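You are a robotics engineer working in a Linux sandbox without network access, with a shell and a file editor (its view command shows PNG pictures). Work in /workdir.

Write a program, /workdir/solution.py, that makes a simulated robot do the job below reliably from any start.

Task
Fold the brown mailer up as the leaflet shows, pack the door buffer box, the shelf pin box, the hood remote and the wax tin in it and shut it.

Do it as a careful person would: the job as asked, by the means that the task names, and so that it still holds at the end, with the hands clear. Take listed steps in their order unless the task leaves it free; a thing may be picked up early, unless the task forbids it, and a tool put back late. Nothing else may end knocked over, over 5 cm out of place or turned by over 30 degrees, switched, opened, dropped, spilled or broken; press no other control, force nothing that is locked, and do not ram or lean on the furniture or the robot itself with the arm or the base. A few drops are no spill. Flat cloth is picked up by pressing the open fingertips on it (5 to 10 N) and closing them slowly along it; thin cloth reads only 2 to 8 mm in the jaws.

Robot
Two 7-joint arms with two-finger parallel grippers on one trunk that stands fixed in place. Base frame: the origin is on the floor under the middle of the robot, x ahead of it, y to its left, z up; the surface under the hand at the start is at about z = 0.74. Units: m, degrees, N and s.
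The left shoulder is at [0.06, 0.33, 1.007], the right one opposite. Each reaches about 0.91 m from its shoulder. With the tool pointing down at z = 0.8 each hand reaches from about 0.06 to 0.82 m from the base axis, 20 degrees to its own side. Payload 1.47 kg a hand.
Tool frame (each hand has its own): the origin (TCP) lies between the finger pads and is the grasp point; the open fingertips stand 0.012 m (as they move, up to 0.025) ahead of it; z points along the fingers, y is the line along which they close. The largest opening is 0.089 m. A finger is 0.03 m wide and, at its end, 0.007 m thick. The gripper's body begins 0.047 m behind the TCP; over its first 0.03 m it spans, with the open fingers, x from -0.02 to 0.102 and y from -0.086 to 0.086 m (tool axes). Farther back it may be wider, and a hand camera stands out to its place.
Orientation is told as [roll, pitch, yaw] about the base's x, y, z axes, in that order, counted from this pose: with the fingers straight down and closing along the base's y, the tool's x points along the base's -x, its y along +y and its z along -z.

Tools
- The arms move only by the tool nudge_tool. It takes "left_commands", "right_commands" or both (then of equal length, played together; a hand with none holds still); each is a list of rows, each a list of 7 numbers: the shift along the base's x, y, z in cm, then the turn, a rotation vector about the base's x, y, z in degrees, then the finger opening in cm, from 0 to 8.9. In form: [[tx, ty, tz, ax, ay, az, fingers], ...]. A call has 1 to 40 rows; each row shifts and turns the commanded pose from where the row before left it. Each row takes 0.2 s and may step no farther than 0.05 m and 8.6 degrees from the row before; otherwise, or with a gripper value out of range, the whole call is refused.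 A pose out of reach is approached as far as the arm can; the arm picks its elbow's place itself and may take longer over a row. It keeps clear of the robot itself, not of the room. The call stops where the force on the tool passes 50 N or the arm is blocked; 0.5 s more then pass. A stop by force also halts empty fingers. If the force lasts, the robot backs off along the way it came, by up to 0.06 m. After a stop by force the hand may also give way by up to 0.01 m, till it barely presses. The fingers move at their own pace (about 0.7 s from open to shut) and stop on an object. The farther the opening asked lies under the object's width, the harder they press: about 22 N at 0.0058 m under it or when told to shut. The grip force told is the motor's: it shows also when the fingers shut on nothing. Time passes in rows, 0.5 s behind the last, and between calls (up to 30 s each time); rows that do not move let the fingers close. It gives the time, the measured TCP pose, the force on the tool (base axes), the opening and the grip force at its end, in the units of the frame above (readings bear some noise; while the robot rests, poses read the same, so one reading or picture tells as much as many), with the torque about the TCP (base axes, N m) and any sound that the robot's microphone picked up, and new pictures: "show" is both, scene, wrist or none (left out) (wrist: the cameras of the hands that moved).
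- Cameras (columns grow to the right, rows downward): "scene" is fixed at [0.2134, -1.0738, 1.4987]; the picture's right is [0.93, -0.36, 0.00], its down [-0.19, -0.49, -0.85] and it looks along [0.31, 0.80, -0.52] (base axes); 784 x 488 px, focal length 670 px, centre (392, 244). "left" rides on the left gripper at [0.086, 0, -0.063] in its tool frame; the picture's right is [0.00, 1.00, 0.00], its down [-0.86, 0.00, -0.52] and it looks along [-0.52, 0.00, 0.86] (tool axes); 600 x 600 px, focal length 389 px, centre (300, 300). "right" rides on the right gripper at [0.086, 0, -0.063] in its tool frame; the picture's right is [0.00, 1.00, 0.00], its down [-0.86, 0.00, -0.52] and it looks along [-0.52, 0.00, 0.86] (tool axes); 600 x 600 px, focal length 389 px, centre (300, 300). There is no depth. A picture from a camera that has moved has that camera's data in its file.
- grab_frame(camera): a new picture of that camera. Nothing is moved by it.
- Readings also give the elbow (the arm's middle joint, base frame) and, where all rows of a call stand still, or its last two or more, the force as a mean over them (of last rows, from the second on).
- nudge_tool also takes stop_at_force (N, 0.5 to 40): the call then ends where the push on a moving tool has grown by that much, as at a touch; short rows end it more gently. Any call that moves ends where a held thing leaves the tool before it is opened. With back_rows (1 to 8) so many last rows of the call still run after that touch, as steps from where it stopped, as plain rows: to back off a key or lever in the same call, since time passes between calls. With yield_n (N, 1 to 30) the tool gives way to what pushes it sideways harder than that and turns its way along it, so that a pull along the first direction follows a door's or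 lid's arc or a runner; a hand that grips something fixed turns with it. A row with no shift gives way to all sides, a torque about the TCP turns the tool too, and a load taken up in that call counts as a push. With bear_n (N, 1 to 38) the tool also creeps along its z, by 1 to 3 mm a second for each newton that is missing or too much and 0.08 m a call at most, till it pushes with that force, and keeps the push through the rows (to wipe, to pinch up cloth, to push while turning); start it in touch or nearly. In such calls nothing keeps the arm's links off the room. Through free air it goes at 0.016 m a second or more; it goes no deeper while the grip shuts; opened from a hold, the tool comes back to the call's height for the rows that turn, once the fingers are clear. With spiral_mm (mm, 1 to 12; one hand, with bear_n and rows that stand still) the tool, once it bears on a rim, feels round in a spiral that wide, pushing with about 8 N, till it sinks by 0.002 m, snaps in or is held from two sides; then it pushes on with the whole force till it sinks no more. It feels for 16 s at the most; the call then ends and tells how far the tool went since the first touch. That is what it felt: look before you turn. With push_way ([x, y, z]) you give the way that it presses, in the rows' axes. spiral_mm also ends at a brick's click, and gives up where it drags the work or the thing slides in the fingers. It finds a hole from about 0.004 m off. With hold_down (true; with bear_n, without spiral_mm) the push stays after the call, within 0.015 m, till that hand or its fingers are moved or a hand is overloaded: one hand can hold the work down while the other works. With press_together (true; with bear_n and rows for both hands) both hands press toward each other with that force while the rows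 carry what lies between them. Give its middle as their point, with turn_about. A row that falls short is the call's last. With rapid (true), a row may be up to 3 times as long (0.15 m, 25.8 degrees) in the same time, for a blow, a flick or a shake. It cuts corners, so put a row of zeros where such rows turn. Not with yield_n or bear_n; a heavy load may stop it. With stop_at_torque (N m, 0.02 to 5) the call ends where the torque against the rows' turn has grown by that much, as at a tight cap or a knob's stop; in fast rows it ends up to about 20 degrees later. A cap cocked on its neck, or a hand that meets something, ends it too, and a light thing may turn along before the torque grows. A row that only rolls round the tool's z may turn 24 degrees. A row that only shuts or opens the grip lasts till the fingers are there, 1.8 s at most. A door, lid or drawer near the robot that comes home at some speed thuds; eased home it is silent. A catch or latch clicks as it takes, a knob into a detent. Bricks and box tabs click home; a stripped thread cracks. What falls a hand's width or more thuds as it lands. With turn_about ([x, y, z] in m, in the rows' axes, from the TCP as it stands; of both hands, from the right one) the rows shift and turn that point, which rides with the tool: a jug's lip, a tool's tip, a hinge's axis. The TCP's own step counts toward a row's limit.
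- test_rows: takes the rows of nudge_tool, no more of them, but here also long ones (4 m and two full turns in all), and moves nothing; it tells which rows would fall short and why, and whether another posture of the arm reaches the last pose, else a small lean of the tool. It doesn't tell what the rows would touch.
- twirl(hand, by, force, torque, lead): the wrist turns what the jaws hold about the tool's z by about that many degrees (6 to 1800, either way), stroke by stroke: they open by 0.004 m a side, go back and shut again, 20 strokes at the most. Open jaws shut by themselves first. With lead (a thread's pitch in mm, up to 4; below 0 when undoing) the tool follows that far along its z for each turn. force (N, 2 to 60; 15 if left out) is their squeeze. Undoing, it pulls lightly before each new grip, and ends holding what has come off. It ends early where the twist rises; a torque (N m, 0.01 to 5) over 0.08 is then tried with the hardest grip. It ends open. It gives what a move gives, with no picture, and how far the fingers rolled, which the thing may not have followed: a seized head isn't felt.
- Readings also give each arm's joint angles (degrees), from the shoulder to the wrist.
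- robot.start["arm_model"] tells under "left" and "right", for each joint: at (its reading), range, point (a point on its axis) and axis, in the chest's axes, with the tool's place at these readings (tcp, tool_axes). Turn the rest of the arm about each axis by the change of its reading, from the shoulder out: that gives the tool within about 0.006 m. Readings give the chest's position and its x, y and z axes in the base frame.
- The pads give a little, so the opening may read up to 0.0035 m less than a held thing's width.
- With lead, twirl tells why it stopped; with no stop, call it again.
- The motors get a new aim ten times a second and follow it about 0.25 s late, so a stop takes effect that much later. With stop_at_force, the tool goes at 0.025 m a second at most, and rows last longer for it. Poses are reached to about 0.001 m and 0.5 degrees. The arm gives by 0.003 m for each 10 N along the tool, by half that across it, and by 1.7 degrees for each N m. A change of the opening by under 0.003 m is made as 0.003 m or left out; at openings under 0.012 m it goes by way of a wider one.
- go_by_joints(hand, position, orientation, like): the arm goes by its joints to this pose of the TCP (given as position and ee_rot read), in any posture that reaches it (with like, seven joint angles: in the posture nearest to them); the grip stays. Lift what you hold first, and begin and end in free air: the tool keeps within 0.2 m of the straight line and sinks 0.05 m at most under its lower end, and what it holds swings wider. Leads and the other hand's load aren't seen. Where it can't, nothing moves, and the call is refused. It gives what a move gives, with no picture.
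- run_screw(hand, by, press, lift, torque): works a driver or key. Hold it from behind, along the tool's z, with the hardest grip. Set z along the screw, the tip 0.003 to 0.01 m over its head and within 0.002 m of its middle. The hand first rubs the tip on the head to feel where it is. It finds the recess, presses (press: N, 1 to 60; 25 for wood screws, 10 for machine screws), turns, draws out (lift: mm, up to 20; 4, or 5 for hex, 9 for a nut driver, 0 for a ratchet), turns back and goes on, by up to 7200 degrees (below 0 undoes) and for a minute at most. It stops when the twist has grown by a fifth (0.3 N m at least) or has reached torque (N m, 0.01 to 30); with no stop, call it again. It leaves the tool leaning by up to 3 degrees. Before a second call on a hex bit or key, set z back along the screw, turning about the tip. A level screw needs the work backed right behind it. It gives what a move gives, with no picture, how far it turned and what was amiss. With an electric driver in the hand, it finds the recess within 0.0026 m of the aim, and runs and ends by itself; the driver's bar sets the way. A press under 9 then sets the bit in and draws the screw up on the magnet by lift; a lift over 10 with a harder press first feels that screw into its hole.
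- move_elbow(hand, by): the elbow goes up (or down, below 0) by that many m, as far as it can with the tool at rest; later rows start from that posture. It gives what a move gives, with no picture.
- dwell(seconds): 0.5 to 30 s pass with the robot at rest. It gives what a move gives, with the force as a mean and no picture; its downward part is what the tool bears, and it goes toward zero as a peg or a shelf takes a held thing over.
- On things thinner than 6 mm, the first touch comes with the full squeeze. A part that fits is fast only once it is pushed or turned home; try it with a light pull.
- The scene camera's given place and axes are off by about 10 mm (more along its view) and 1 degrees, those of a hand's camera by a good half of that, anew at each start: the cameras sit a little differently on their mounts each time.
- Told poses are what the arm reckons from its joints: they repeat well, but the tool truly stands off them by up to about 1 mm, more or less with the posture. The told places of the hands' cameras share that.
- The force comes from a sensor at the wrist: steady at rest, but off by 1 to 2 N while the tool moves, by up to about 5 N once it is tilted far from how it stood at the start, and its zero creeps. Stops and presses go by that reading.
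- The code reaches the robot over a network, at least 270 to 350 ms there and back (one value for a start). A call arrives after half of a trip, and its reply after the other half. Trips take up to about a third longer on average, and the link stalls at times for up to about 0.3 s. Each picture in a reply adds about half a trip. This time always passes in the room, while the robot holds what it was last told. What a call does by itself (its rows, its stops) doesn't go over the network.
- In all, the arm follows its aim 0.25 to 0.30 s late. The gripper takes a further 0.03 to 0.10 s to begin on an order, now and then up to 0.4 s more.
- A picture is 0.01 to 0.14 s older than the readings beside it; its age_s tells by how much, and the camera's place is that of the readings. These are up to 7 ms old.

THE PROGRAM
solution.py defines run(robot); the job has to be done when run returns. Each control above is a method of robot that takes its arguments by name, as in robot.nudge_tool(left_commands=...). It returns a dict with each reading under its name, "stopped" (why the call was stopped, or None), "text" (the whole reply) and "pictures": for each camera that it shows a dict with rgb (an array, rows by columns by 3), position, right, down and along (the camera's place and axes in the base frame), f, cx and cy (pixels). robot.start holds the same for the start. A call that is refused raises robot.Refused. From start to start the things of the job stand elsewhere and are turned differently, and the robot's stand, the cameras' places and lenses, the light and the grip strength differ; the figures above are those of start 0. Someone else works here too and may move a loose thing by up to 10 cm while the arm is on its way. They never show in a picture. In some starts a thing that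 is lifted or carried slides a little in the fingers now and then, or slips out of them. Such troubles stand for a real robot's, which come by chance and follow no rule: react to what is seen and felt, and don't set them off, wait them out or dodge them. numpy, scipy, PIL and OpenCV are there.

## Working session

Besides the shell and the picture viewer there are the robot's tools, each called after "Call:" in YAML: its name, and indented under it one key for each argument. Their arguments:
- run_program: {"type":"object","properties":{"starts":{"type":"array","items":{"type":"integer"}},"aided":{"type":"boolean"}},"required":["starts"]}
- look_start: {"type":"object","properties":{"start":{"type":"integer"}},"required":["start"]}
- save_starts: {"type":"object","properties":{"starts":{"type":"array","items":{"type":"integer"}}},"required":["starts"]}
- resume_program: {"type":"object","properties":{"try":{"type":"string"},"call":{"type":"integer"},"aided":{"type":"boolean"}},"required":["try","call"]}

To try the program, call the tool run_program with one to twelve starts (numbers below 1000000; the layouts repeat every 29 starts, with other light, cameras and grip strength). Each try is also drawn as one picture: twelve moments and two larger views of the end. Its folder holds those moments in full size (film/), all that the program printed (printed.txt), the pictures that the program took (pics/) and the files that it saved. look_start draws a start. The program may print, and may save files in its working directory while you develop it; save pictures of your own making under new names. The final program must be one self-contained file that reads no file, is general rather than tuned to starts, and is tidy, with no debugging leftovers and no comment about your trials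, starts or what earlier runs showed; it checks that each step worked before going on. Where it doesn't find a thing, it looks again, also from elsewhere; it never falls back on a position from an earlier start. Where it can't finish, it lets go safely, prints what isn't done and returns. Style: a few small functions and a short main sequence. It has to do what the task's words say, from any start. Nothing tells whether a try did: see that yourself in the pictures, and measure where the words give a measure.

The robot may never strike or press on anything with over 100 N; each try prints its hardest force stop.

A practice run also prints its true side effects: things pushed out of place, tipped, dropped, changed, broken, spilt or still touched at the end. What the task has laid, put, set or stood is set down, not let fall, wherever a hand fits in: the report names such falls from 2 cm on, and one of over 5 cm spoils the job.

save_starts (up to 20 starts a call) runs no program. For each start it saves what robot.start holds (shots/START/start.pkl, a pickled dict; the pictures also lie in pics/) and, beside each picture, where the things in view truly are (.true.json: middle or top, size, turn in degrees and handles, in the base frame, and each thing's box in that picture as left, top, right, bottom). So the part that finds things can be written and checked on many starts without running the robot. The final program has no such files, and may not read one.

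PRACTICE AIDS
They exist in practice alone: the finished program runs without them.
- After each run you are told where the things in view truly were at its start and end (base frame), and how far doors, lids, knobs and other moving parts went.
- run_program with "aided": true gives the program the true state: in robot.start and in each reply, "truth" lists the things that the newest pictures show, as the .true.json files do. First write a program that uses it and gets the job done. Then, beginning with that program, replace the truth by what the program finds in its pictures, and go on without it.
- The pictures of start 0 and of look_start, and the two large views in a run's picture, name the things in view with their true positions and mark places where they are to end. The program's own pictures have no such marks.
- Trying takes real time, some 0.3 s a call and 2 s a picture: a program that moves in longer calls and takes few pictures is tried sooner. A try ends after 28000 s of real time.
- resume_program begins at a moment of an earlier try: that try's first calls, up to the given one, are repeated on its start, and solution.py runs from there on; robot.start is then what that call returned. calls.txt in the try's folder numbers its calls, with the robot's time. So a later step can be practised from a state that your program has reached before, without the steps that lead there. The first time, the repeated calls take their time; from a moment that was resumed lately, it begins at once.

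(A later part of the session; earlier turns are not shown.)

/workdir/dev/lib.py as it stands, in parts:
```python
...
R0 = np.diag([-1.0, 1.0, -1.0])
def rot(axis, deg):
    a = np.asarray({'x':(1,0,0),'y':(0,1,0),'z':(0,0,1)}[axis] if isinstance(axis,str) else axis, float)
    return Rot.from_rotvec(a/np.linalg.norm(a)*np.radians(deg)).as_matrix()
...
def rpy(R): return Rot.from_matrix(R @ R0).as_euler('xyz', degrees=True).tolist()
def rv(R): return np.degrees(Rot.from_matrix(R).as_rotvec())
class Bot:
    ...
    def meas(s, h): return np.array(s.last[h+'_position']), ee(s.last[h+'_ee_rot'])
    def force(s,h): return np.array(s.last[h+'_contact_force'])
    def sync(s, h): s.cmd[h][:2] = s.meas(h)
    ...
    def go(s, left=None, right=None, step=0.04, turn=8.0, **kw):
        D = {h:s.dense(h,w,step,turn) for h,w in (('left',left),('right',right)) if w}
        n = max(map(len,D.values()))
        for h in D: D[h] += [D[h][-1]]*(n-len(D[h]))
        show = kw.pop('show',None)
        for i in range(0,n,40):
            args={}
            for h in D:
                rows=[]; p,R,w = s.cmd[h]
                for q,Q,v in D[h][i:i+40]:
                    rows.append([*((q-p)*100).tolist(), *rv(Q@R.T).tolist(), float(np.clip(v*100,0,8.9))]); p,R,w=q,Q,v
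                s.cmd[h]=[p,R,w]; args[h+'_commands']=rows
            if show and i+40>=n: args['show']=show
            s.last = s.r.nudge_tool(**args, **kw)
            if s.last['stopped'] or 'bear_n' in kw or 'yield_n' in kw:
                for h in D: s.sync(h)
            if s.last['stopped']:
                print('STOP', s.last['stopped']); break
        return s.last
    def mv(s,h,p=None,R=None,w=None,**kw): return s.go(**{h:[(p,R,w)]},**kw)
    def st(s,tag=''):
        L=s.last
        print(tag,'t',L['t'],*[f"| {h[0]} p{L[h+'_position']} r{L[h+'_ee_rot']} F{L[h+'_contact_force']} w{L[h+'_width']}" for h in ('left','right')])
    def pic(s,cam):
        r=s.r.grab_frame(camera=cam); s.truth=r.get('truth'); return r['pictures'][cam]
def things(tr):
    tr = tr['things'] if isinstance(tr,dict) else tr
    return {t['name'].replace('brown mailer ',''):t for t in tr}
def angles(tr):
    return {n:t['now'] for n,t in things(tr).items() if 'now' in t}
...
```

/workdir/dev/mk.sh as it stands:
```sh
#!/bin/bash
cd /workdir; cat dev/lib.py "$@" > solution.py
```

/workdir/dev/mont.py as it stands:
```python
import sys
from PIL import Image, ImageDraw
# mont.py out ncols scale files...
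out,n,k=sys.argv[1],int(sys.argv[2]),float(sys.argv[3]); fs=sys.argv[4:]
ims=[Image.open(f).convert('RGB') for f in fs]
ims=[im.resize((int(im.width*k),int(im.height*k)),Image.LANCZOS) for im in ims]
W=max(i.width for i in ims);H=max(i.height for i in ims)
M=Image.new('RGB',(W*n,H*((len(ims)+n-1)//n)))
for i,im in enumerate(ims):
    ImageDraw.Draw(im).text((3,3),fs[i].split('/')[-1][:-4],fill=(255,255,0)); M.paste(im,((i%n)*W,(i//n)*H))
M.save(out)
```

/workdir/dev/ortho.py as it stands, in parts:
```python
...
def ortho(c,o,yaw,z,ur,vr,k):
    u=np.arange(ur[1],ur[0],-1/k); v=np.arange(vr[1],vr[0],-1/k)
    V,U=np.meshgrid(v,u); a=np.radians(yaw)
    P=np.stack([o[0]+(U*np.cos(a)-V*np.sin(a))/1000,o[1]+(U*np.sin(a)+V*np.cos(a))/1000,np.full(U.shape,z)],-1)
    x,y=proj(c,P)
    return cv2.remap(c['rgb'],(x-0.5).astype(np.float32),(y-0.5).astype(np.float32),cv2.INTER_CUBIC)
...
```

View /workdir/dev/v.png

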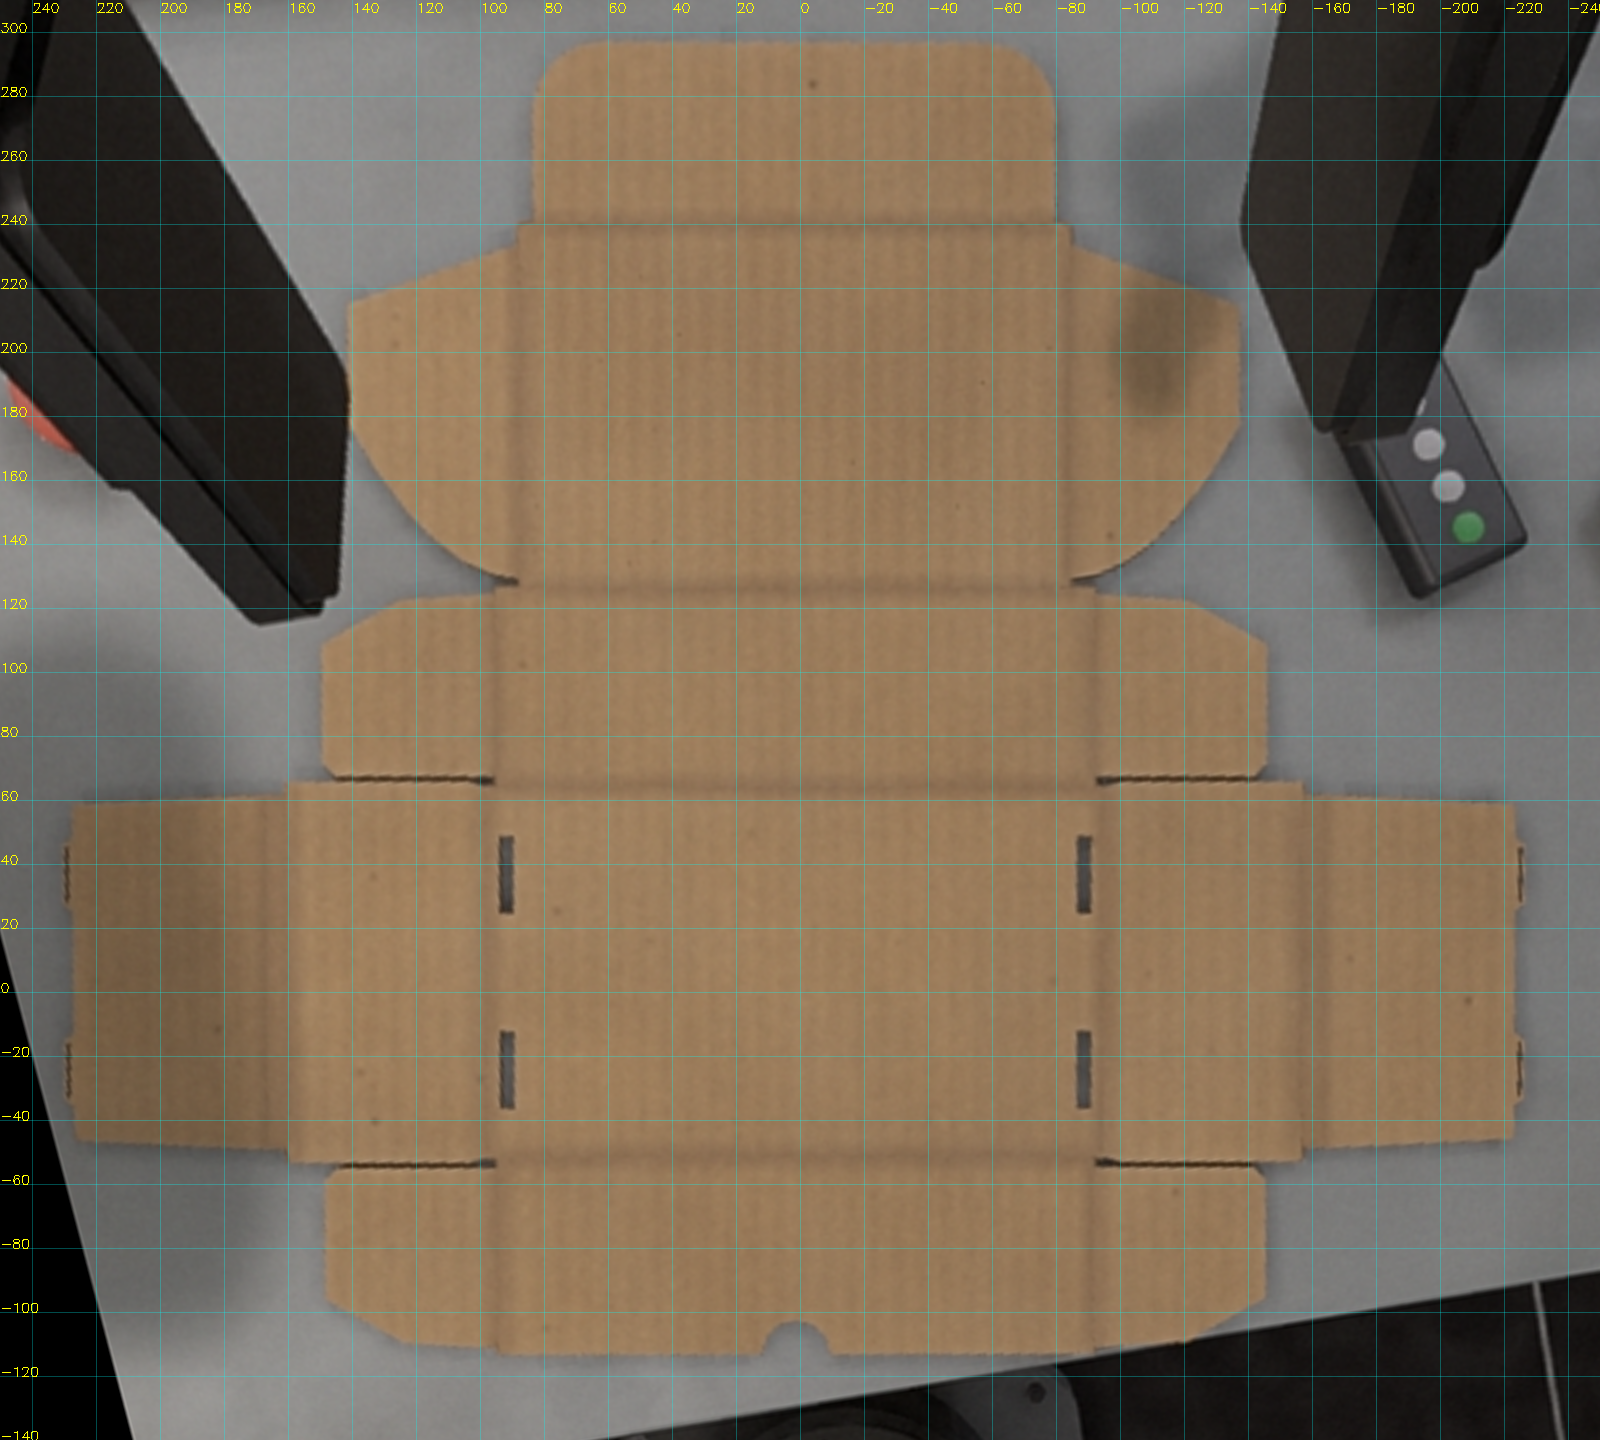

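View /workdir/dev/v2.png

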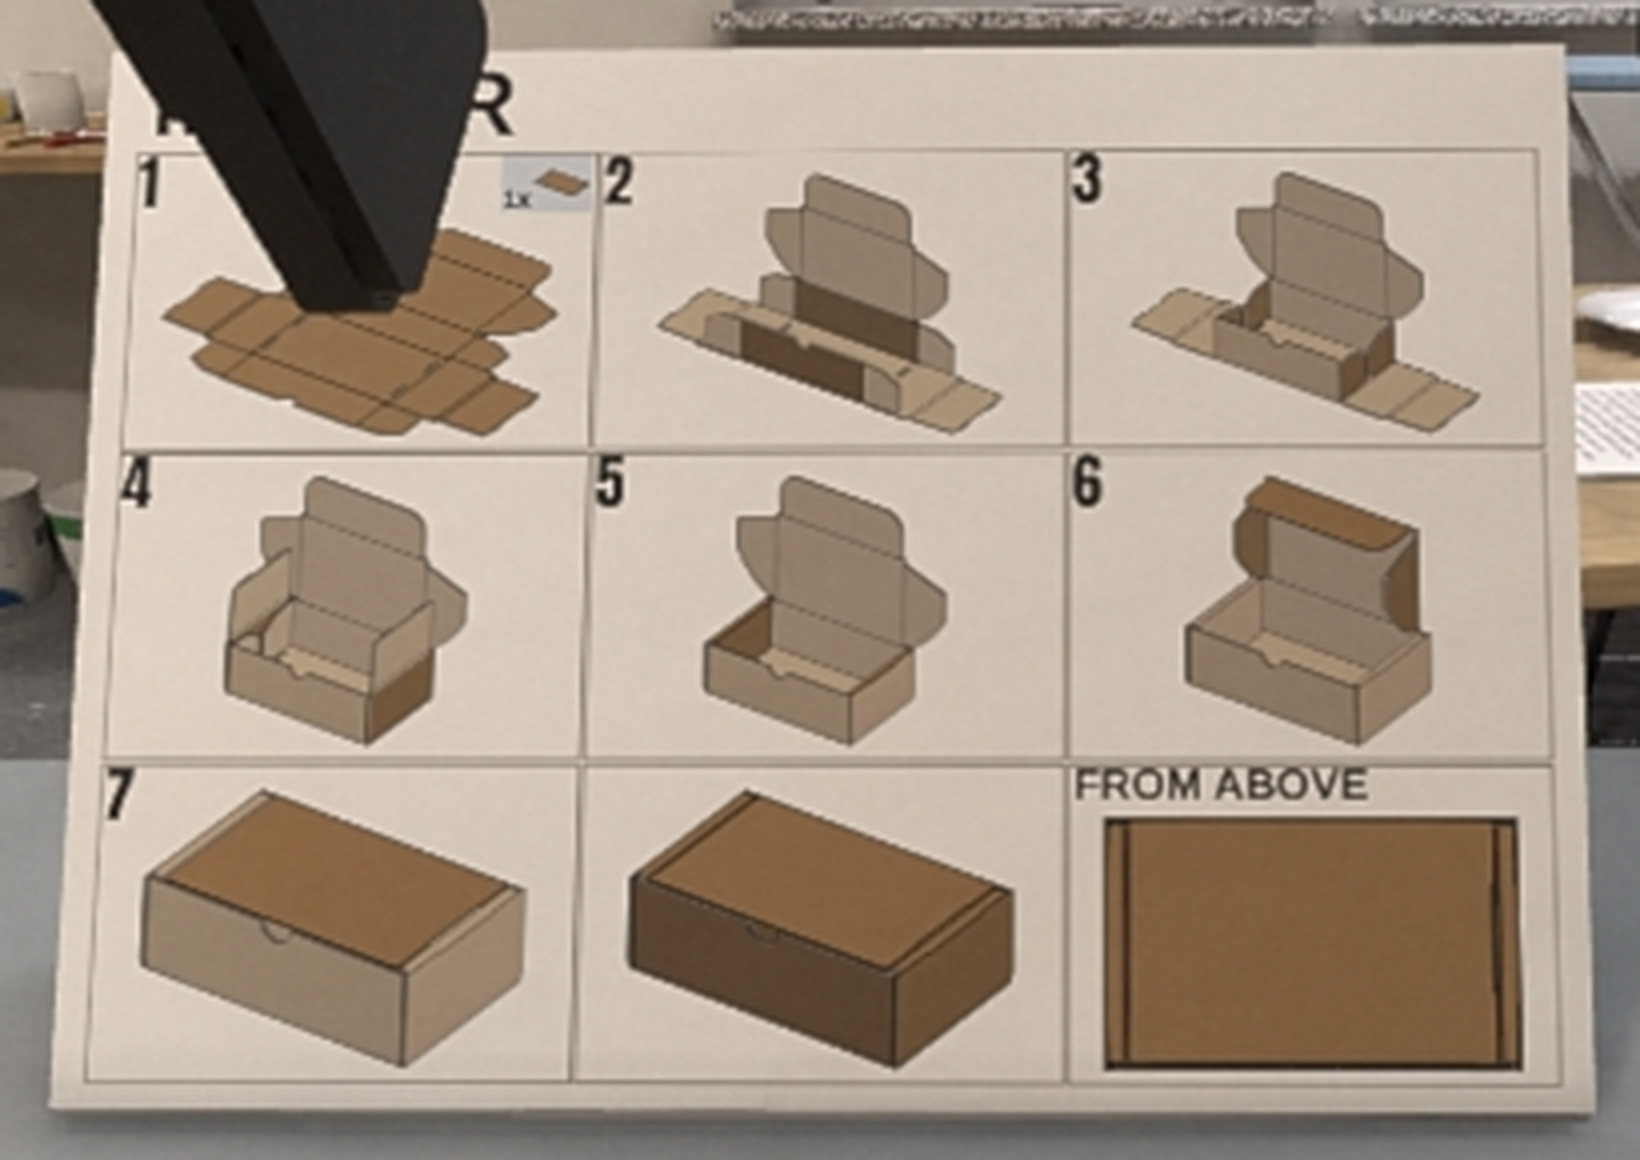

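```bash
cd /workdir
python3 - <<'E'
import re
s=open('dev/lib.py').read()
s=s.replace("""            if s.last['stopped'] or 'bear_n'""","""            s.extra()
            for h in D:
                p,R=s.meas(h); e=np.linalg.norm(p-s.cmd[h][0]); a=np.linalg.norm(rv(R@s.cmd[h][1].T))
                if (e>0.004 or a>2) and not s.last['stopped'] and 'bear_n' not in kw: print('OFF',h,round(e,4),round(a,1)); s.sync(h)
            if s.last['stopped'] or 'bear_n'""")
s=s.replace("""    def mv(s""","""    def extra(s):
        for l in s.last['text'].split('\\n'):
            if not l.startswith(('t:','left_','right_','chest','pictures')) and 'joints allow' not in l: print('  >',l[:300])
    def jump(s,h,p,R,like=None):
        kw={} if like is None else dict(like=list(map(float,like)))
        s.last=s.r.go_by_joints(hand=h,position=list(map(float,p)),orientation=rpy(R),**kw); s.extra(); s.sync(h)
        print('  J',h,s.last[h+'_joint angles'])
    def ang(s,cam='scene',tag=''):
        s.pic(cam); a=angles(s.truth); m=things(s.truth).get('brown mailer')
        print(tag,'ANG',{''.join(w[0] for w in k.split())+k.split()[-1][1:3]:v for k,v in a.items()}, m and (m['centre'],m['yaw'],m['tilt'])); return a
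    def mv(s""")
s+='''
class Frame:
    def __init__(s,c,yaw): s.o=np.array([c[0],c[1],0.74]); s.yaw=yaw; s.R=rot('z',yaw)
    def P(s,u,v,z): return s.o+s.R@np.array([u,v,z])/1000
    def inv(s,p): return s.R.T@(np.asarray(p)-s.o)*1000
    def T(s,yaw=0,ru=0,rv_=0): return s.R@rot('x',ru)@rot('y',rv_)@rot('z',yaw)@R0
def tframe(tr):
    T=things(tr); m=T['brown mailer']; yaw=m['yaw']+90
    if 'left inner wall' in T and 'right inner wall' in T and abs(T['left outer wall']['now'])+abs(T['right outer wall']['now'])<1:
        d=np.array(T['left inner wall']['centre'])-np.array(T['right inner wall']['centre']); yaw=np.degrees(np.arctan2(d[1],d[0]))-90
    return Frame(m['centre'],yaw)
def tip(p,R,d=0.025): return np.asarray(p)-R[:,2]*d
'''
open('dev/lib.py','w').write(s)
E
cat > dev/e2.py <<'E'
def run(robot):
    b=Bot(robot); F=tframe(robot.start['truth']); print(F.o,F.yaw)
    RL=F.T(-90); RR=F.T(90)
    b.go(left=[(None,None,0.089)],right=[([0.42,-0.30,1.0],None,0.0)])
    b.jump('left',F.P(10,70,120),RL); b.jump('right',F.P(-135,-60,120),RR)
    b.go(left=[(F.P(10,70,25),RL,None)],right=[(F.P(-135,-60,35),RR,None)]); b.st()
    b.mv('left',F.P(10,70,5),stop_at_force=4,step=0.002); b.st('touchL'); print(F.inv(b.meas('left')[0]))
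    b.go(left=[(None,None,None)]*3,bear_n=12,hold_down=True); b.st('hold'); print(F.inv(b.meas('left')[0]))
    b.mv('right',F.P(-135,-20,35))
    b.mv('right',F.P(-135,-20,15),stop_at_force=3,step=0.002); b.st('touchR'); z=F.inv(b.meas('right')[0])[2]; print(z)
    for i in range(3):
        b.mv('right',b.cmd['right'][0]+[0,0,0.0004]); b.st(); print(F.inv(b.meas('right')[0]))
    b.pic('right'); b.pic('scene')
E
dev/mk.sh dev/e2.py
```

```text
(no output)
```

Call:
run_program:
  starts: [9]
  aided: true

```text
start 9: the program ran to its end; ended at 26 s after 13 calls; force stops 0; side effects: wb box is still touched; wb box back is still touched; picture: runs/005_start9/film.png
truly, at the start (base frame, m): brown mailer middle [0.575, 0.005, 0.741], turned -93.0 degrees; door buffer box middle [0.558, -0.285, 0.748], turned -85.0 degrees; brown mailer inside top [0.579, 0.005, 0.743], turned -93.0 degrees; shelf pin box middle [0.52, 0.307, 0.749], turned -121.0 degrees; hood remote middle [0.719, -0.296, 0.748], turned -163.0 degrees; wax tin middle [0.716, 0.243, 0.749], turned 23.0 degrees; brown mailer right front ear middle [0.479, -0.111, 0.741], turned to -0.0 degrees (shut 90.0, open 0.0); brown mailer right inner wall middle [0.564, -0.194, 0.741], turned to 0.0 degrees (shut 90.0, open 0.0); brown mailer right wall top middle [0.566, -0.16, 0.741], turned to 0.0 degrees (shut 90.0, open 0.0); brown mailer left front ear middle [0.493, 0.131, 0.741], turned to -0.0 degrees (shut 90.0, open 0.0); brown mailer right outer wall middle [0.568, -0.125, 0.741], turned to -0.0 degrees (shut 90.0, open 0.0); brown mailer left inner wall middle [0.587, 0.204, 0.741], turned to 0.0 degrees (shut 90.0, open 0.0); brown mailer left wall top middle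 [0.585, 0.169, 0.741], turned to 0.0 degrees (shut 90.0, open 0.0); brown mailer left outer wall middle [0.583, 0.135, 0.741], turned to -0.0 degrees (shut 90.0, open 0.0); brown mailer right back ear middle [0.657, -0.121, 0.741], turned to 0.0 degrees (shut 90.0, open 0.0); brown mailer front wall middle [0.485, 0.01, 0.741], turned to 0.0 degrees (shut 90.0, open 0.0)
truly, at the end (base frame, m): brown mailer middle [0.576, 0.005, 0.741], turned -93.0 degrees; door buffer box middle [0.558, -0.285, 0.748], turned -85.0 degrees; brown mailer inside top [0.58, 0.004, 0.743], turned -93.0 degrees; shelf pin box middle [0.52, 0.307, 0.749], turned -121.0 degrees; hood remote middle [0.719, -0.296, 0.748], turned -163.0 degrees; wax tin middle [0.716, 0.243, 0.749], turned 23.0 degrees; brown mailer front wall middle [0.486, 0.01, 0.742], turned to 0.0 degrees (shut 90.0, open 0.0); brown mailer left outer wall middle [0.584, 0.134, 0.742], turned to 0.0 degrees (shut 90.0, open 0.0); brown mailer left back ear middle [0.672, 0.12, 0.742], turned to 0.0 degrees (shut 90.0, open 0.0); brown mailer left wall top middle [0.586, 0.169, 0.742], turned to -0.0 degrees (shut 90.0, open 0.0); brown mailer back wall middle [0.666, -0.001, 0.741], turned to -0.0 degrees (shut 90.0, open 0.0); brown mailer left front ear middle [0.494, 0.131, 0.742], turned to 0.0 degrees (shut 90.0, open 0.0); brown mailer right front ear middle [0.48, -0.111, 0.742], turned to 0.0 degrees (shut 90.0, open 0.0); brown mailer left inner wall middle [0.588, 0.203, 0.742], turned to -0.0 degrees (shut 90.0, open 0.0); brown mailer left lid wing middle [0.762, 0.104, 0.742], turned to 0.0 degrees (shut 90.0, open 0.0); brown mailer right outer wall middle [0.568, -0.125, 0.742], turned to 0.0 degrees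 (shut 90.0, open 0.0)
truly, parts that move: brown mailer right front ear turns from 90 (shut) to 0 (open) degrees: -0 at the start, -0 to -0 on the way, 0 at the end; brown mailer right inner wall turns from 90 (shut) to 0 (open) degrees: 0 at the start, 0 to 0 on the way, 0 at the end; brown mailer right wall top turns from 90 (shut) to 0 (open) degrees: 0 at the start, 0 to 0 on the way, -0 at the end; brown mailer left front ear turns from 90 (shut) to 0 (open) degrees: -0 at the start, -0 to -0 on the way, 0 at the end; brown mailer right outer wall turns from 90 (shut) to 0 (open) degrees: -0 at the start, -0 to -0 on the way, 0 at the end; brown mailer left inner wall turns from 90 (shut) to 0 (open) degrees: 0 at the start, 0 to 0 on the way, -0 at the end; brown mailer left wall top turns from 90 (shut) to 0 (open) degrees: 0 at the start, 0 to 0 on the way, -0 at the end; brown mailer left outer wall turns from 90 (shut) to 0 (open) degrees: -0 at the start, -0 to -0 on the way, 0 at the end
[0.575 0.005 0.74 ] -3.3073841699164177
  J left [54.5, 33.6, -35.2, 95.6, 22.3, 58.0, 98.7]
  J right [111.3, 44.5, -84.2, 121.9, 50.8, 64.1, 94.6]
 t 14.6 | l p[0.5888, 0.0748, 0.7653] r[0.0, 0.1, -93.6] F[-0.3, 0.0, 0.0] w0.0889 | r p[0.4363, -0.0478, 0.7746] r[0.0, 0.1, 86.7] F[-0.4, 0.2, 0.1] w0.0
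  > stopped in row 8 (left hand): the force on the tool changed by as much as was asked; the commanded pose now lies on the row's line, as far along as the tool got
STOP stopped in row 8 (left hand): the force on the tool changed by as much as was asked; the commanded pose now lies on the row's line, as far along as the tool got
touchL t 17.0 | l p[0.5892, 0.0742, 0.755] r[0.0, 0.1, -93.6] F[0.3, 0.0, 0.9] w0.0889 | r p[0.4363, -0.0476, 0.7751] r[0.0, 0.0, 86.7] F[0.1, -0.1, 0.1] w0.0
[10.184 69.904 15.   ]
hold t 18.5 | l p[0.5904, 0.0739, 0.7545] r[0.0, 0.0, -93.6] F[-3.2, 1.2, 12.6] w0.0891 | r p[0.436, -0.0475, 0.7752] r[0.0, 0.0, 86.7] F[-0.1, 0.0, 0.0] w0.0
[11.3993 69.6737 14.5   ]
  > stopped in row 7 (right hand): the force on the tool changed by as much as was asked; the commanded pose now lies on the row's line, as far along as the tool got
STOP stopped in row 7 (right hand): the force on the tool changed by as much as was asked; the commanded pose now lies on the row's line, as far along as the tool got
touchR t 21.9 | l p[0.5904, 0.0739, 0.7545] r[0.0, 0.0, -93.6] F[-3.2, 1.1, 12.7] w0.0891 | r p[0.4383, -0.0076, 0.7644] r[0.0, 0.0, 86.7] F[0.1, -0.2, 0.3] w0.0
24.399999999999977
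 t 23.0 | l p[0.5904, 0.0739, 0.7545] r[0.0, 0.0, -93.6] F[-3.1, 1.1, 12.6] w0.0891 | r p[0.4383, -0.0074, 0.7645] r[0.0, 0.0, 86.7] F[-0.1, -0.1, 0.1] w0.0
[-135.7569  -20.2659   24.5   ]
 t 24.1 | l p[0.5904, 0.0739, 0.7545] r[0.0, 0.0, -93.7] F[-3.1, 1.1, 12.6] w0.0891 | r p[0.4383, -0.0074, 0.7645] r[0.0, 0.0, 86.7] F[-0.1, -0.1, 0.0] w0.0
[-135.7569  -20.2659   24.5   ]
 t 25.2 | l p[0.5904, 0.0739, 0.7545] r[0.0, 0.0, -93.7] F[-3.0, 1.1, 12.5] w0.0891 | r p[0.4381, -0.0077, 0.7658] r[0.0, 0.0, 86.7] F[0.2, -0.2, -0.1] w0.0
[-135.9393  -20.577    25.8   ]
```

```bash
cd /workdir; cat runs/005_start9/calls.txt | tr '\n' ';'; cat > dev/e3.py <<'E'
def run(robot):
    b=Bot(robot); F=Frame([0.576,0.005],-3.3); RR=F.T(90)
    def loc(t=''): print(t,F.inv(b.meas('right')[0]),F.R.T@b.force('right'),F.inv(b.meas('left')[0]),F.R.T@b.force('left'))
    b.mv('right',F.P(-135,-30,25.2),RR); loc()
    b.mv('right',F.P(-120,-30,25.2),stop_at_force=3,step=0.001); loc('edge')
    u0=F.inv(b.meas('right')[0])[0]
    for a in (5,10,15,20,30,40,50,60):
        r=np.radians(a); L=61
        b.mv('right',F.P(u0+1.0+L*(1-np.cos(r)),-30,25.2+L*np.sin(r)),step=0.003); loc(a)
        if a in (10,30,60): b.ang('right')
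E
dev/mk.sh dev/e3.py
```

```text
1 1.4 s nudge_tool;2 7.1 s go_by_joints;3 12.9 s go_by_joints;4 14.6 s nudge_tool;5 17.0 s nudge_tool;6 18.5 s nudge_tool;7 19.6 s nudge_tool;8 21.9 s nudge_tool;9 23.0 s nudge_tool;10 24.1 s nudge_tool;11 25.2 s nudge_tool;12 25.5 s grab_frame;13 26.0 s grab_frame;
```

Call:
resume_program:
  try: "runs/005_start9"
  call: 11
  aided: true

```text
start 9: the program ran to its end; ended at 43 s after 13 calls; force stops 0; side effects: wb box is still touched; wb box back is still touched; picture: runs/006_start9/film.png
truly, at the start (base frame, m): brown mailer middle [0.575, 0.005, 0.741], turned -93.0 degrees; door buffer box middle [0.558, -0.285, 0.748], turned -85.0 degrees; brown mailer inside top [0.579, 0.005, 0.743], turned -93.0 degrees; shelf pin box middle [0.52, 0.307, 0.749], turned -121.0 degrees; hood remote middle [0.719, -0.296, 0.748], turned -163.0 degrees; wax tin middle [0.716, 0.243, 0.749], turned 23.0 degrees; brown mailer right front ear middle [0.479, -0.111, 0.741], turned to -0.0 degrees (shut 90.0, open 0.0); brown mailer right inner wall middle [0.564, -0.194, 0.741], turned to 0.0 degrees (shut 90.0, open 0.0); brown mailer right wall top middle [0.566, -0.16, 0.741], turned to 0.0 degrees (shut 90.0, open 0.0); brown mailer left front ear middle [0.493, 0.131, 0.741], turned to -0.0 degrees (shut 90.0, open 0.0); brown mailer right outer wall middle [0.568, -0.125, 0.741], turned to -0.0 degrees (shut 90.0, open 0.0); brown mailer left inner wall middle [0.587, 0.204, 0.741], turned to 0.0 degrees (shut 90.0, open 0.0); brown mailer left wall top middle [0.585, 0.169, 0.741], turned to 0.0 degrees (shut 90.0, open 0.0); brown mailer left outer wall middle [0.583, 0.135, 0.741], turned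 to -0.0 degrees (shut 90.0, open 0.0); brown mailer right back ear middle [0.657, -0.121, 0.741], turned to 0.0 degrees (shut 90.0, open 0.0); brown mailer front wall middle [0.485, 0.01, 0.741], turned to 0.0 degrees (shut 90.0, open 0.0)
truly, at the end (base frame, m): brown mailer middle [0.576, 0.005, 0.741], turned -93.0 degrees; door buffer box middle [0.558, -0.285, 0.748], turned -85.0 degrees; brown mailer inside top [0.58, 0.004, 0.743], turned -93.0 degrees; shelf pin box middle [0.52, 0.307, 0.749], turned -121.0 degrees; hood remote middle [0.719, -0.296, 0.748], turned -163.0 degrees; wax tin middle [0.716, 0.243, 0.749], turned 23.0 degrees; brown mailer left outer wall middle [0.584, 0.134, 0.742], turned to 0.0 degrees (shut 90.0, open 0.0); brown mailer front wall middle [0.486, 0.01, 0.742], turned to 0.0 degrees (shut 90.0, open 0.0); brown mailer left back ear middle [0.672, 0.12, 0.742], turned to 0.0 degrees (shut 90.0, open 0.0); brown mailer left wall top middle [0.586, 0.169, 0.742], turned to -0.0 degrees (shut 90.0, open 0.0); brown mailer back wall middle [0.667, -0.001, 0.741], turned to -0.0 degrees (shut 90.0, open 0.0); brown mailer left front ear middle [0.494, 0.131, 0.742], turned to 0.0 degrees (shut 90.0, open 0.0); brown mailer right front ear middle [0.48, -0.111, 0.742], turned to 0.0 degrees (shut 90.0, open 0.0); brown mailer left inner wall middle [0.588, 0.203, 0.742], turned to -0.0 degrees (shut 90.0, open 0.0); brown mailer right outer wall middle [0.568, -0.125, 0.741], turned to -0.0 degrees (shut 90.0, open 0.0); brown mailer left lid wing middle [0.762, 0.104, 0.742], turned to 0.0 degrees (shut 90.0, open 0.0)
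truly, parts that move: brown mailer right front ear turns from 90 (shut) to 0 (open) degrees: -0 at the start, -0 to -0 on the way, 0 at the end; brown mailer right inner wall turns from 90 (shut) to 0 (open) degrees: 0 at the start, 0 to 0 on the way, 0 at the end; brown mailer right wall top turns from 90 (shut) to 0 (open) degrees: 0 at the start, 0 to 0 on the way, -0 at the end; brown mailer left front ear turns from 90 (shut) to 0 (open) degrees: -0 at the start, -0 to -0 on the way, 0 at the end; brown mailer right outer wall turns from 90 (shut) to 0 (open) degrees: -0 at the start, -0 to -0 on the way, -0 at the end; brown mailer left inner wall turns from 90 (shut) to 0 (open) degrees: 0 at the start, 0 to 0 on the way, -0 at the end; brown mailer left wall top turns from 90 (shut) to 0 (open) degrees: 0 at the start, 0 to 0 on the way, -0 at the end; brown mailer left outer wall turns from 90 (shut) to 0 (open) degrees: -0 at the start, -0 to -0 on the way, 0 at the end
 [-134.5849  -30.1973   25.    ] [-0.0288  0.4992  0.    ] [10.1047 69.6972 14.5   ] [-3.1582  0.9197 12.7   ]
  > stopped in row 9 (right hand): the force on the tool changed by as much as was asked; the commanded pose now lies on the row's line, as far along as the tool got
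STOP stopped in row 9 (right hand): the force on the tool changed by as much as was asked; the commanded pose now lies on the row's line, as far along as the tool got
edge [-127.1799  -30.0708   26.7   ] [1.1807 0.3686 2.3   ] [10.2045 69.703  14.5   ] [-2.9585  0.9312 12.4   ]
5 [-126.6519  -30.5412   28.3   ] [-0.0998 -0.0058 -0.1   ] [10.2045 69.703  14.5   ] [-2.8587  0.937  12.5   ]
10 [-125.8936  -29.7963   34.3   ] [-0.0058  0.0998  0.    ] [10.2045 69.703  14.5   ] [-3.0583  0.9255 12.5   ]
 ANG {'fwal': 0.0, 'lowal': 0.0, 'lbear': 0.0, 'lwtop': -0.0, 'rfear': 0.0, 'bwal': -0.0, 'lfear': 0.0, 'liwal': -0.0, 'rowal': -0.0, 'llwin': 0.0} ([0.576, 0.005, 0.741], -93.0, 0)
15 [-124.972   -30.1439   39.4   ] [ 0.   0.  -0.1] [10.2045 69.703  14.5   ] [-2.9528  0.8314 12.4   ]
20 [-122.9984  -29.6294   44.2   ] [-0.2937 -0.1171 -0.2   ] [10.2045 69.703  14.5   ] [-2.7588  0.9428 12.1   ]
30 [-119.1586  -30.2093   53.5   ] [-0.1056  0.0941  0.    ] [10.2045 69.703  14.5   ] [-2.8472  0.7373 12.4   ]
 ANG {'lowal': 0.0, 'fwal': 0.0, 'lbear': 0.0, 'lwtop': -0.0, 'bwal': -0.0, 'rfear': 0.0, 'lfear': 0.0, 'liwal': -0.0, 'rowal': -0.0, 'llwin': 0.0} ([0.576, 0.005, 0.741], -93.0, 0)
40 [-112.7289  -30.5398   62.5   ] [-0.1056  0.0941  0.    ] [10.2045 69.703  14.5   ] [-2.8529  0.8372 12.4   ]
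50 [-104.7307  -30.2789   70.1   ] [-0.0058  0.0998 -0.1   ] [10.2045 69.703  14.5   ] [-2.7473  0.7431 12.4   ]
60 [-95.4941 -30.6478  76.4   ] [-0.1056  0.0941  0.    ] [10.2045 69.703  14.5   ] [-2.348   0.7661 12.2   ]
 ANG {'lowal': 0.0, 'fwal': 0.0, 'lbear': 0.0, 'lwtop': -0.0, 'bwal': -0.0, 'lfear': 0.0, 'rfear': 0.0, 'liwal': -0.0, 'rowal': -0.0, 'llwin': 0.0} ([0.576, 0.005, 0.741], -93.0, 0)
```

```bash
cd /workdir; cat > dev/e3.py <<'E'
def run(robot):
    b=Bot(robot); F=Frame([0.576,0.005],-3.3)
    def loc(t=''): print(t,F.inv(b.meas('right')[0]).round(1),(F.R.T@b.force('right')).round(1),b.last['right_width'])
    def trial(R,w,off,v=-30):
        # off: contact edge in tool frame
        def at(u,z): return F.P(u,v,z)-R@np.array(off)
        b.mv('right',b.cmd['right'][0]+[0,0,0.03]); b.mv('right',at(-131,20),R,w); b.go(right=[(None,None,None)]*3)
        b.mv('right',at(-131,6))
        b.mv('right',at(-131,-6),stop_at_force=3,step=0.001); loc('table')
        z0=F.inv(b.meas('right')[0]+R@np.array(off))[2]; print('z0',z0)
        b.mv('right',at(-115,z0),stop_at_force=4,step=0.001); loc('edge')
        u0=F.inv(b.meas('right')[0]+R@np.array(off))[0]; print('u0',u0)
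        for a in (0,3,6,10,15,20):
            r=np.radians(a); L=61
            b.mv('right',at(u0+1.0+L*(1-np.cos(r)),z0+L*np.sin(r)),step=0.002); loc(a)
        A=b.ang('right')
        return A.get('front wall',0)>5
    # tool y = +-u
    R=F.T(90,0,-8); print(F.R.T@R)
    sy=-np.sign((F.R.T@R)[0,1])
    if trial(R,0.05,[0,sy*0.025,0.0205]): return
    R=F.T(90,0,15); 
    if trial(R,0.0,[0,-sy*0.006,0.0245]): return
E
dev/mk.sh dev/e3.py
```

```text
(no output)
```

Call:
resume_program:
  try: "runs/005_start9"
  call: 11
  aided: true

```text
start 9: the program ran to its end; ended at 64 s after 26 calls; force stops 0; side effects: wb box is still touched; wb box back is still touched; picture: runs/007_start9/film.png
truly, at the start (base frame, m): brown mailer middle [0.575, 0.005, 0.741], turned -93.0 degrees; door buffer box middle [0.558, -0.285, 0.748], turned -85.0 degrees; brown mailer inside top [0.579, 0.005, 0.743], turned -93.0 degrees; shelf pin box middle [0.52, 0.307, 0.749], turned -121.0 degrees; hood remote middle [0.719, -0.296, 0.748], turned -163.0 degrees; wax tin middle [0.716, 0.243, 0.749], turned 23.0 degrees; brown mailer right front ear middle [0.479, -0.111, 0.741], turned to -0.0 degrees (shut 90.0, open 0.0); brown mailer right inner wall middle [0.564, -0.194, 0.741], turned to 0.0 degrees (shut 90.0, open 0.0); brown mailer right wall top middle [0.566, -0.16, 0.741], turned to 0.0 degrees (shut 90.0, open 0.0); brown mailer left front ear middle [0.493, 0.131, 0.741], turned to -0.0 degrees (shut 90.0, open 0.0); brown mailer right outer wall middle [0.568, -0.125, 0.741], turned to -0.0 degrees (shut 90.0, open 0.0); brown mailer left inner wall middle [0.587, 0.204, 0.741], turned to 0.0 degrees (shut 90.0, open 0.0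); brown mailer left wall top middle [0.585, 0.169, 0.741], turned to 0.0 degrees (shut 90.0, open 0.0); brown mailer left outer wall middle [0.583, 0.135, 0.741], turned to -0.0 degrees (shut 90.0, open 0.0); brown mailer right back ear middle [0.657, -0.121, 0.741], turned to 0.0 degrees (shut 90.0, open 0.0); brown mailer front wall middle [0.485, 0.01, 0.741], turned to 0.0 degrees (shut 90.0, open 0.0)
truly, at the end (base frame, m): brown mailer middle [0.577, 0.005, 0.741], turned -93.0 degrees; door buffer box middle [0.558, -0.285, 0.748], turned -85.0 degrees; brown mailer inside top [0.581, 0.004, 0.743], turned -93.0 degrees; shelf pin box middle [0.52, 0.307, 0.749], turned -121.0 degrees; hood remote middle [0.719, -0.296, 0.748], turned -163.0 degrees; brown mailer front wall middle [0.487, 0.01, 0.742], turned to 0.1 degrees (shut 90.0, open 0.0); brown mailer left outer wall middle [0.584, 0.134, 0.742], turned to 0.0 degrees (shut 90.0, open 0.0); brown mailer left back ear middle [0.673, 0.12, 0.742], turned to 0.0 degrees (shut 90.0, open 0.0); brown mailer left wall top middle [0.586, 0.169, 0.742], turned to -0.0 degrees (shut 90.0, open 0.0); brown mailer right front ear middle [0.481, -0.111, 0.742], turned to 0.0 degrees (shut 90.0, open 0.0); brown mailer back wall middle [0.667, -0.001, 0.741], turned to -0.0 degrees (shut 90.0, open 0.0); brown mailer left inner wall middle [0.588, 0.203, 0.742], turned to -0.0 degrees (shut 90.0, open 0.0); brown mailer right outer wall middle [0.569, -0.125, 0.741], turned to -0.0 degrees (shut 90.0, open 0.0); brown mailer left lid wing middle [0.763, 0.104, 0.742], turned to 0.0 degrees (shut 90.0, open 0.0); brown mailer lid middle [0.756, -0.006, 0.741], turned to 0.0 degrees (shut 90.0, open 0.0); brown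 mailer right wall top middle [0.567, -0.16, 0.741], turned to 0.0 degrees (shut 90.0, open 0.0)
truly, parts that move: brown mailer right front ear turns from 90 (shut) to 0 (open) degrees: -0 at the start, -0 to -0 on the way, 0 at the end; brown mailer right inner wall turns from 90 (shut) to 0 (open) degrees: 0 at the start, 0 to 0 on the way, 0 at the end; brown mailer right wall top turns from 90 (shut) to 0 (open) degrees: 0 at the start, 0 to 0 on the way, 0 at the end; brown mailer left front ear turns from 90 (shut) to 0 (open) degrees: -0 at the start, -0 to -0 on the way, 0 at the end; brown mailer right outer wall turns from 90 (shut) to 0 (open) degrees: -0 at the start, -0 to -0 on the way, -0 at the end; brown mailer left inner wall turns from 90 (shut) to 0 (open) degrees: 0 at the start, 0 to 0 on the way, -0 at the end; brown mailer left wall top turns from 90 (shut) to 0 (open) degrees: 0 at the start, 0 to 0 on the way, -0 at the end; brown mailer left outer wall turns from 90 (shut) to 0 (open) degrees: -0 at the start, -0 to -0 on the way, 0 at the end
s much as was asked; the commanded pose now lies on the row's line, as far along as the tool got
STOP stopped in row 5 (right hand): the force on the tool changed by as much as was asked; the commanded pose now lies on the row's line, as far along as the tool got
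table [-109.3  -29.9   26.6] [ 0.  -0.1  0.2] 0.0499
z0 2.8201770667961585
  > stopped in row 14 (right hand): the force on the tool changed by as much as was asked; the commanded pose now lies on the row's line, as far along as the tool got
STOP stopped in row 14 (right hand): the force on the tool changed by as much as was asked; the commanded pose now lies on the row's line, as far along as the tool got
edge [-98.9 -30.8  27.1] [-0.2  0.2  0.1] 0.0499
u0 -120.79214864188259
0 [-98.6 -30.8  26.9] [-1.3 -1.7  2.5] 0.0504
3 [-98.4 -29.6  29. ] [-0.1 -0.   0. ] 0.0499
6 [-98.7 -29.7  32.9] [-0.1 -0.1 -0.1] 0.0499
10 [-97.7 -29.5  36.9] [-0.2  0.2 -0.1] 0.0499
15 [-96.3 -29.7  41.6] [-0.1 -0.  -0.1] 0.0499
20 [-95.1 -30.   46.6] [-0.3  0.1 -0.2] 0.0499
 ANG {'fwal': 0.1, 'lowal': 0.0, 'lbear': 0.0, 'lwtop': -0.0, 'rfear': 0.0, 'bwal': -0.0, 'lfear': 0.0, 'liwal': -0.0, 'rowal': 0.0, 'rwtop': -0.0, 'llwin': 0.0} ([0.577, 0.005, 0.741], -93.0, 0)
  > stopped in row 9 (right hand): the force on the tool changed by as much as was asked; the commanded pose now lies on the row's line, as far along as the tool got
STOP stopped in row 9 (right hand): the force on the tool changed by as much as was asked; the commanded pose now lies on the row's line, as far along as the tool got
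table [-131.9  -29.6   24.7] [0.  0.  0.2] 0.0
z0 -0.518097014697183
  > stopped in row 10 (right hand): the force on the tool changed by as much as was asked; the commanded pose now lies on the row's line, as far along as the tool got
STOP stopped in row 10 (right hand): the force on the tool changed by as much as was asked; the commanded pose now lies on the row's line, as far along as the tool got
edge [-123.   -29.4   25.1] [-0.3  0.1  0.3] 0.0
u0 -123.55539001452543
0 [-122.9  -29.4   25. ] [-0.9  0.5  1.8] 0.0
3 [-122.5  -30.9   26.7] [-0.1 -0.1  0.1] 0.0
6 [-121.9  -30.3   31.1] [-0.2  0.1 -0.2] 0.0
10 [-121.   -30.3   35.2] [-0.   0.1 -0.1] 0.0
15 [-120.5  -30.2   40. ] [-0.1 -0.1  0. ] 0.0
20 [-119.3  -30.2   45.2] [0.  0.  0.1] 0.0
 ANG {'fwal': 0.1, 'lowal': 0.0, 'lbear': 0.0, 'lwtop': -0.0, 'rfear': 0.0, 'bwal': -0.0, 'liwal': -0.0, 'rowal': -0.0, 'llwin': 0.0, 'lid': 0.0, 'rwtop': 0.0} ([0.577, 0.005, 0.741], -93.0, 0)
```

```bash
cd /workdir; sed -i "s/print('STOP', s.last\['stopped'\]); break/break/; s/print('  >',l\[:300\])/print('  >',l[:60] if 'changed by as much' in l else l[:300])/" dev/lib.py; cat > dev/e3.py <<'E'
def run(robot):
    b=Bot(robot); F=Frame([0.576,0.005],-3.3)
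    def trial(R,w,off,v=-30):
        def loc(t=''): print(t,F.inv(b.meas('right')[0]+R@np.array(off)).round(1),(F.R.T@b.force('right')).round(1),b.last['right_width'])
        def at(u,z): return F.P(u,v,z)-R@np.array(off)
        b.mv('right',b.cmd['right'][0]+[0,0,0.03]); b.mv('right',at(-127,20),R,w); b.go(right=[(None,None,None)]*3)
        b.mv('right',at(-127,6))
        b.mv('right',at(-127,-6),stop_at_force=3,step=0.001); loc('table')
        z0=F.inv(b.meas('right')[0]+R@np.array(off))[2]-0.5
        for u in np.arange(-124,-110,1.5):
            b.mv('right',at(u,z0)); loc(u)
            if (F.R.T@b.force('right'))[0]<-9 or np.linalg.norm(b.force('right'))>20: break
        for a in (2,4,6,10,15):
            r=np.radians(a); L=61
            b.mv('right',at(u+L*(1-np.cos(r)),z0+L*np.sin(r)),step=0.002); loc(a)
        A=b.ang('right')
        return A.get('front wall',0)>5
    R=F.T(90,0,-5)
    sy=-np.sign((F.R.T@R)[0,1])
    trial(R,0.05,[0,sy*0.025,0.0225])
    R=F.T(90,0,25); 
    trial(R,0.0,[0,-sy*0.006,0.0245])
E
dev/mk.sh dev/e3.py
```

```text
(no output)
```

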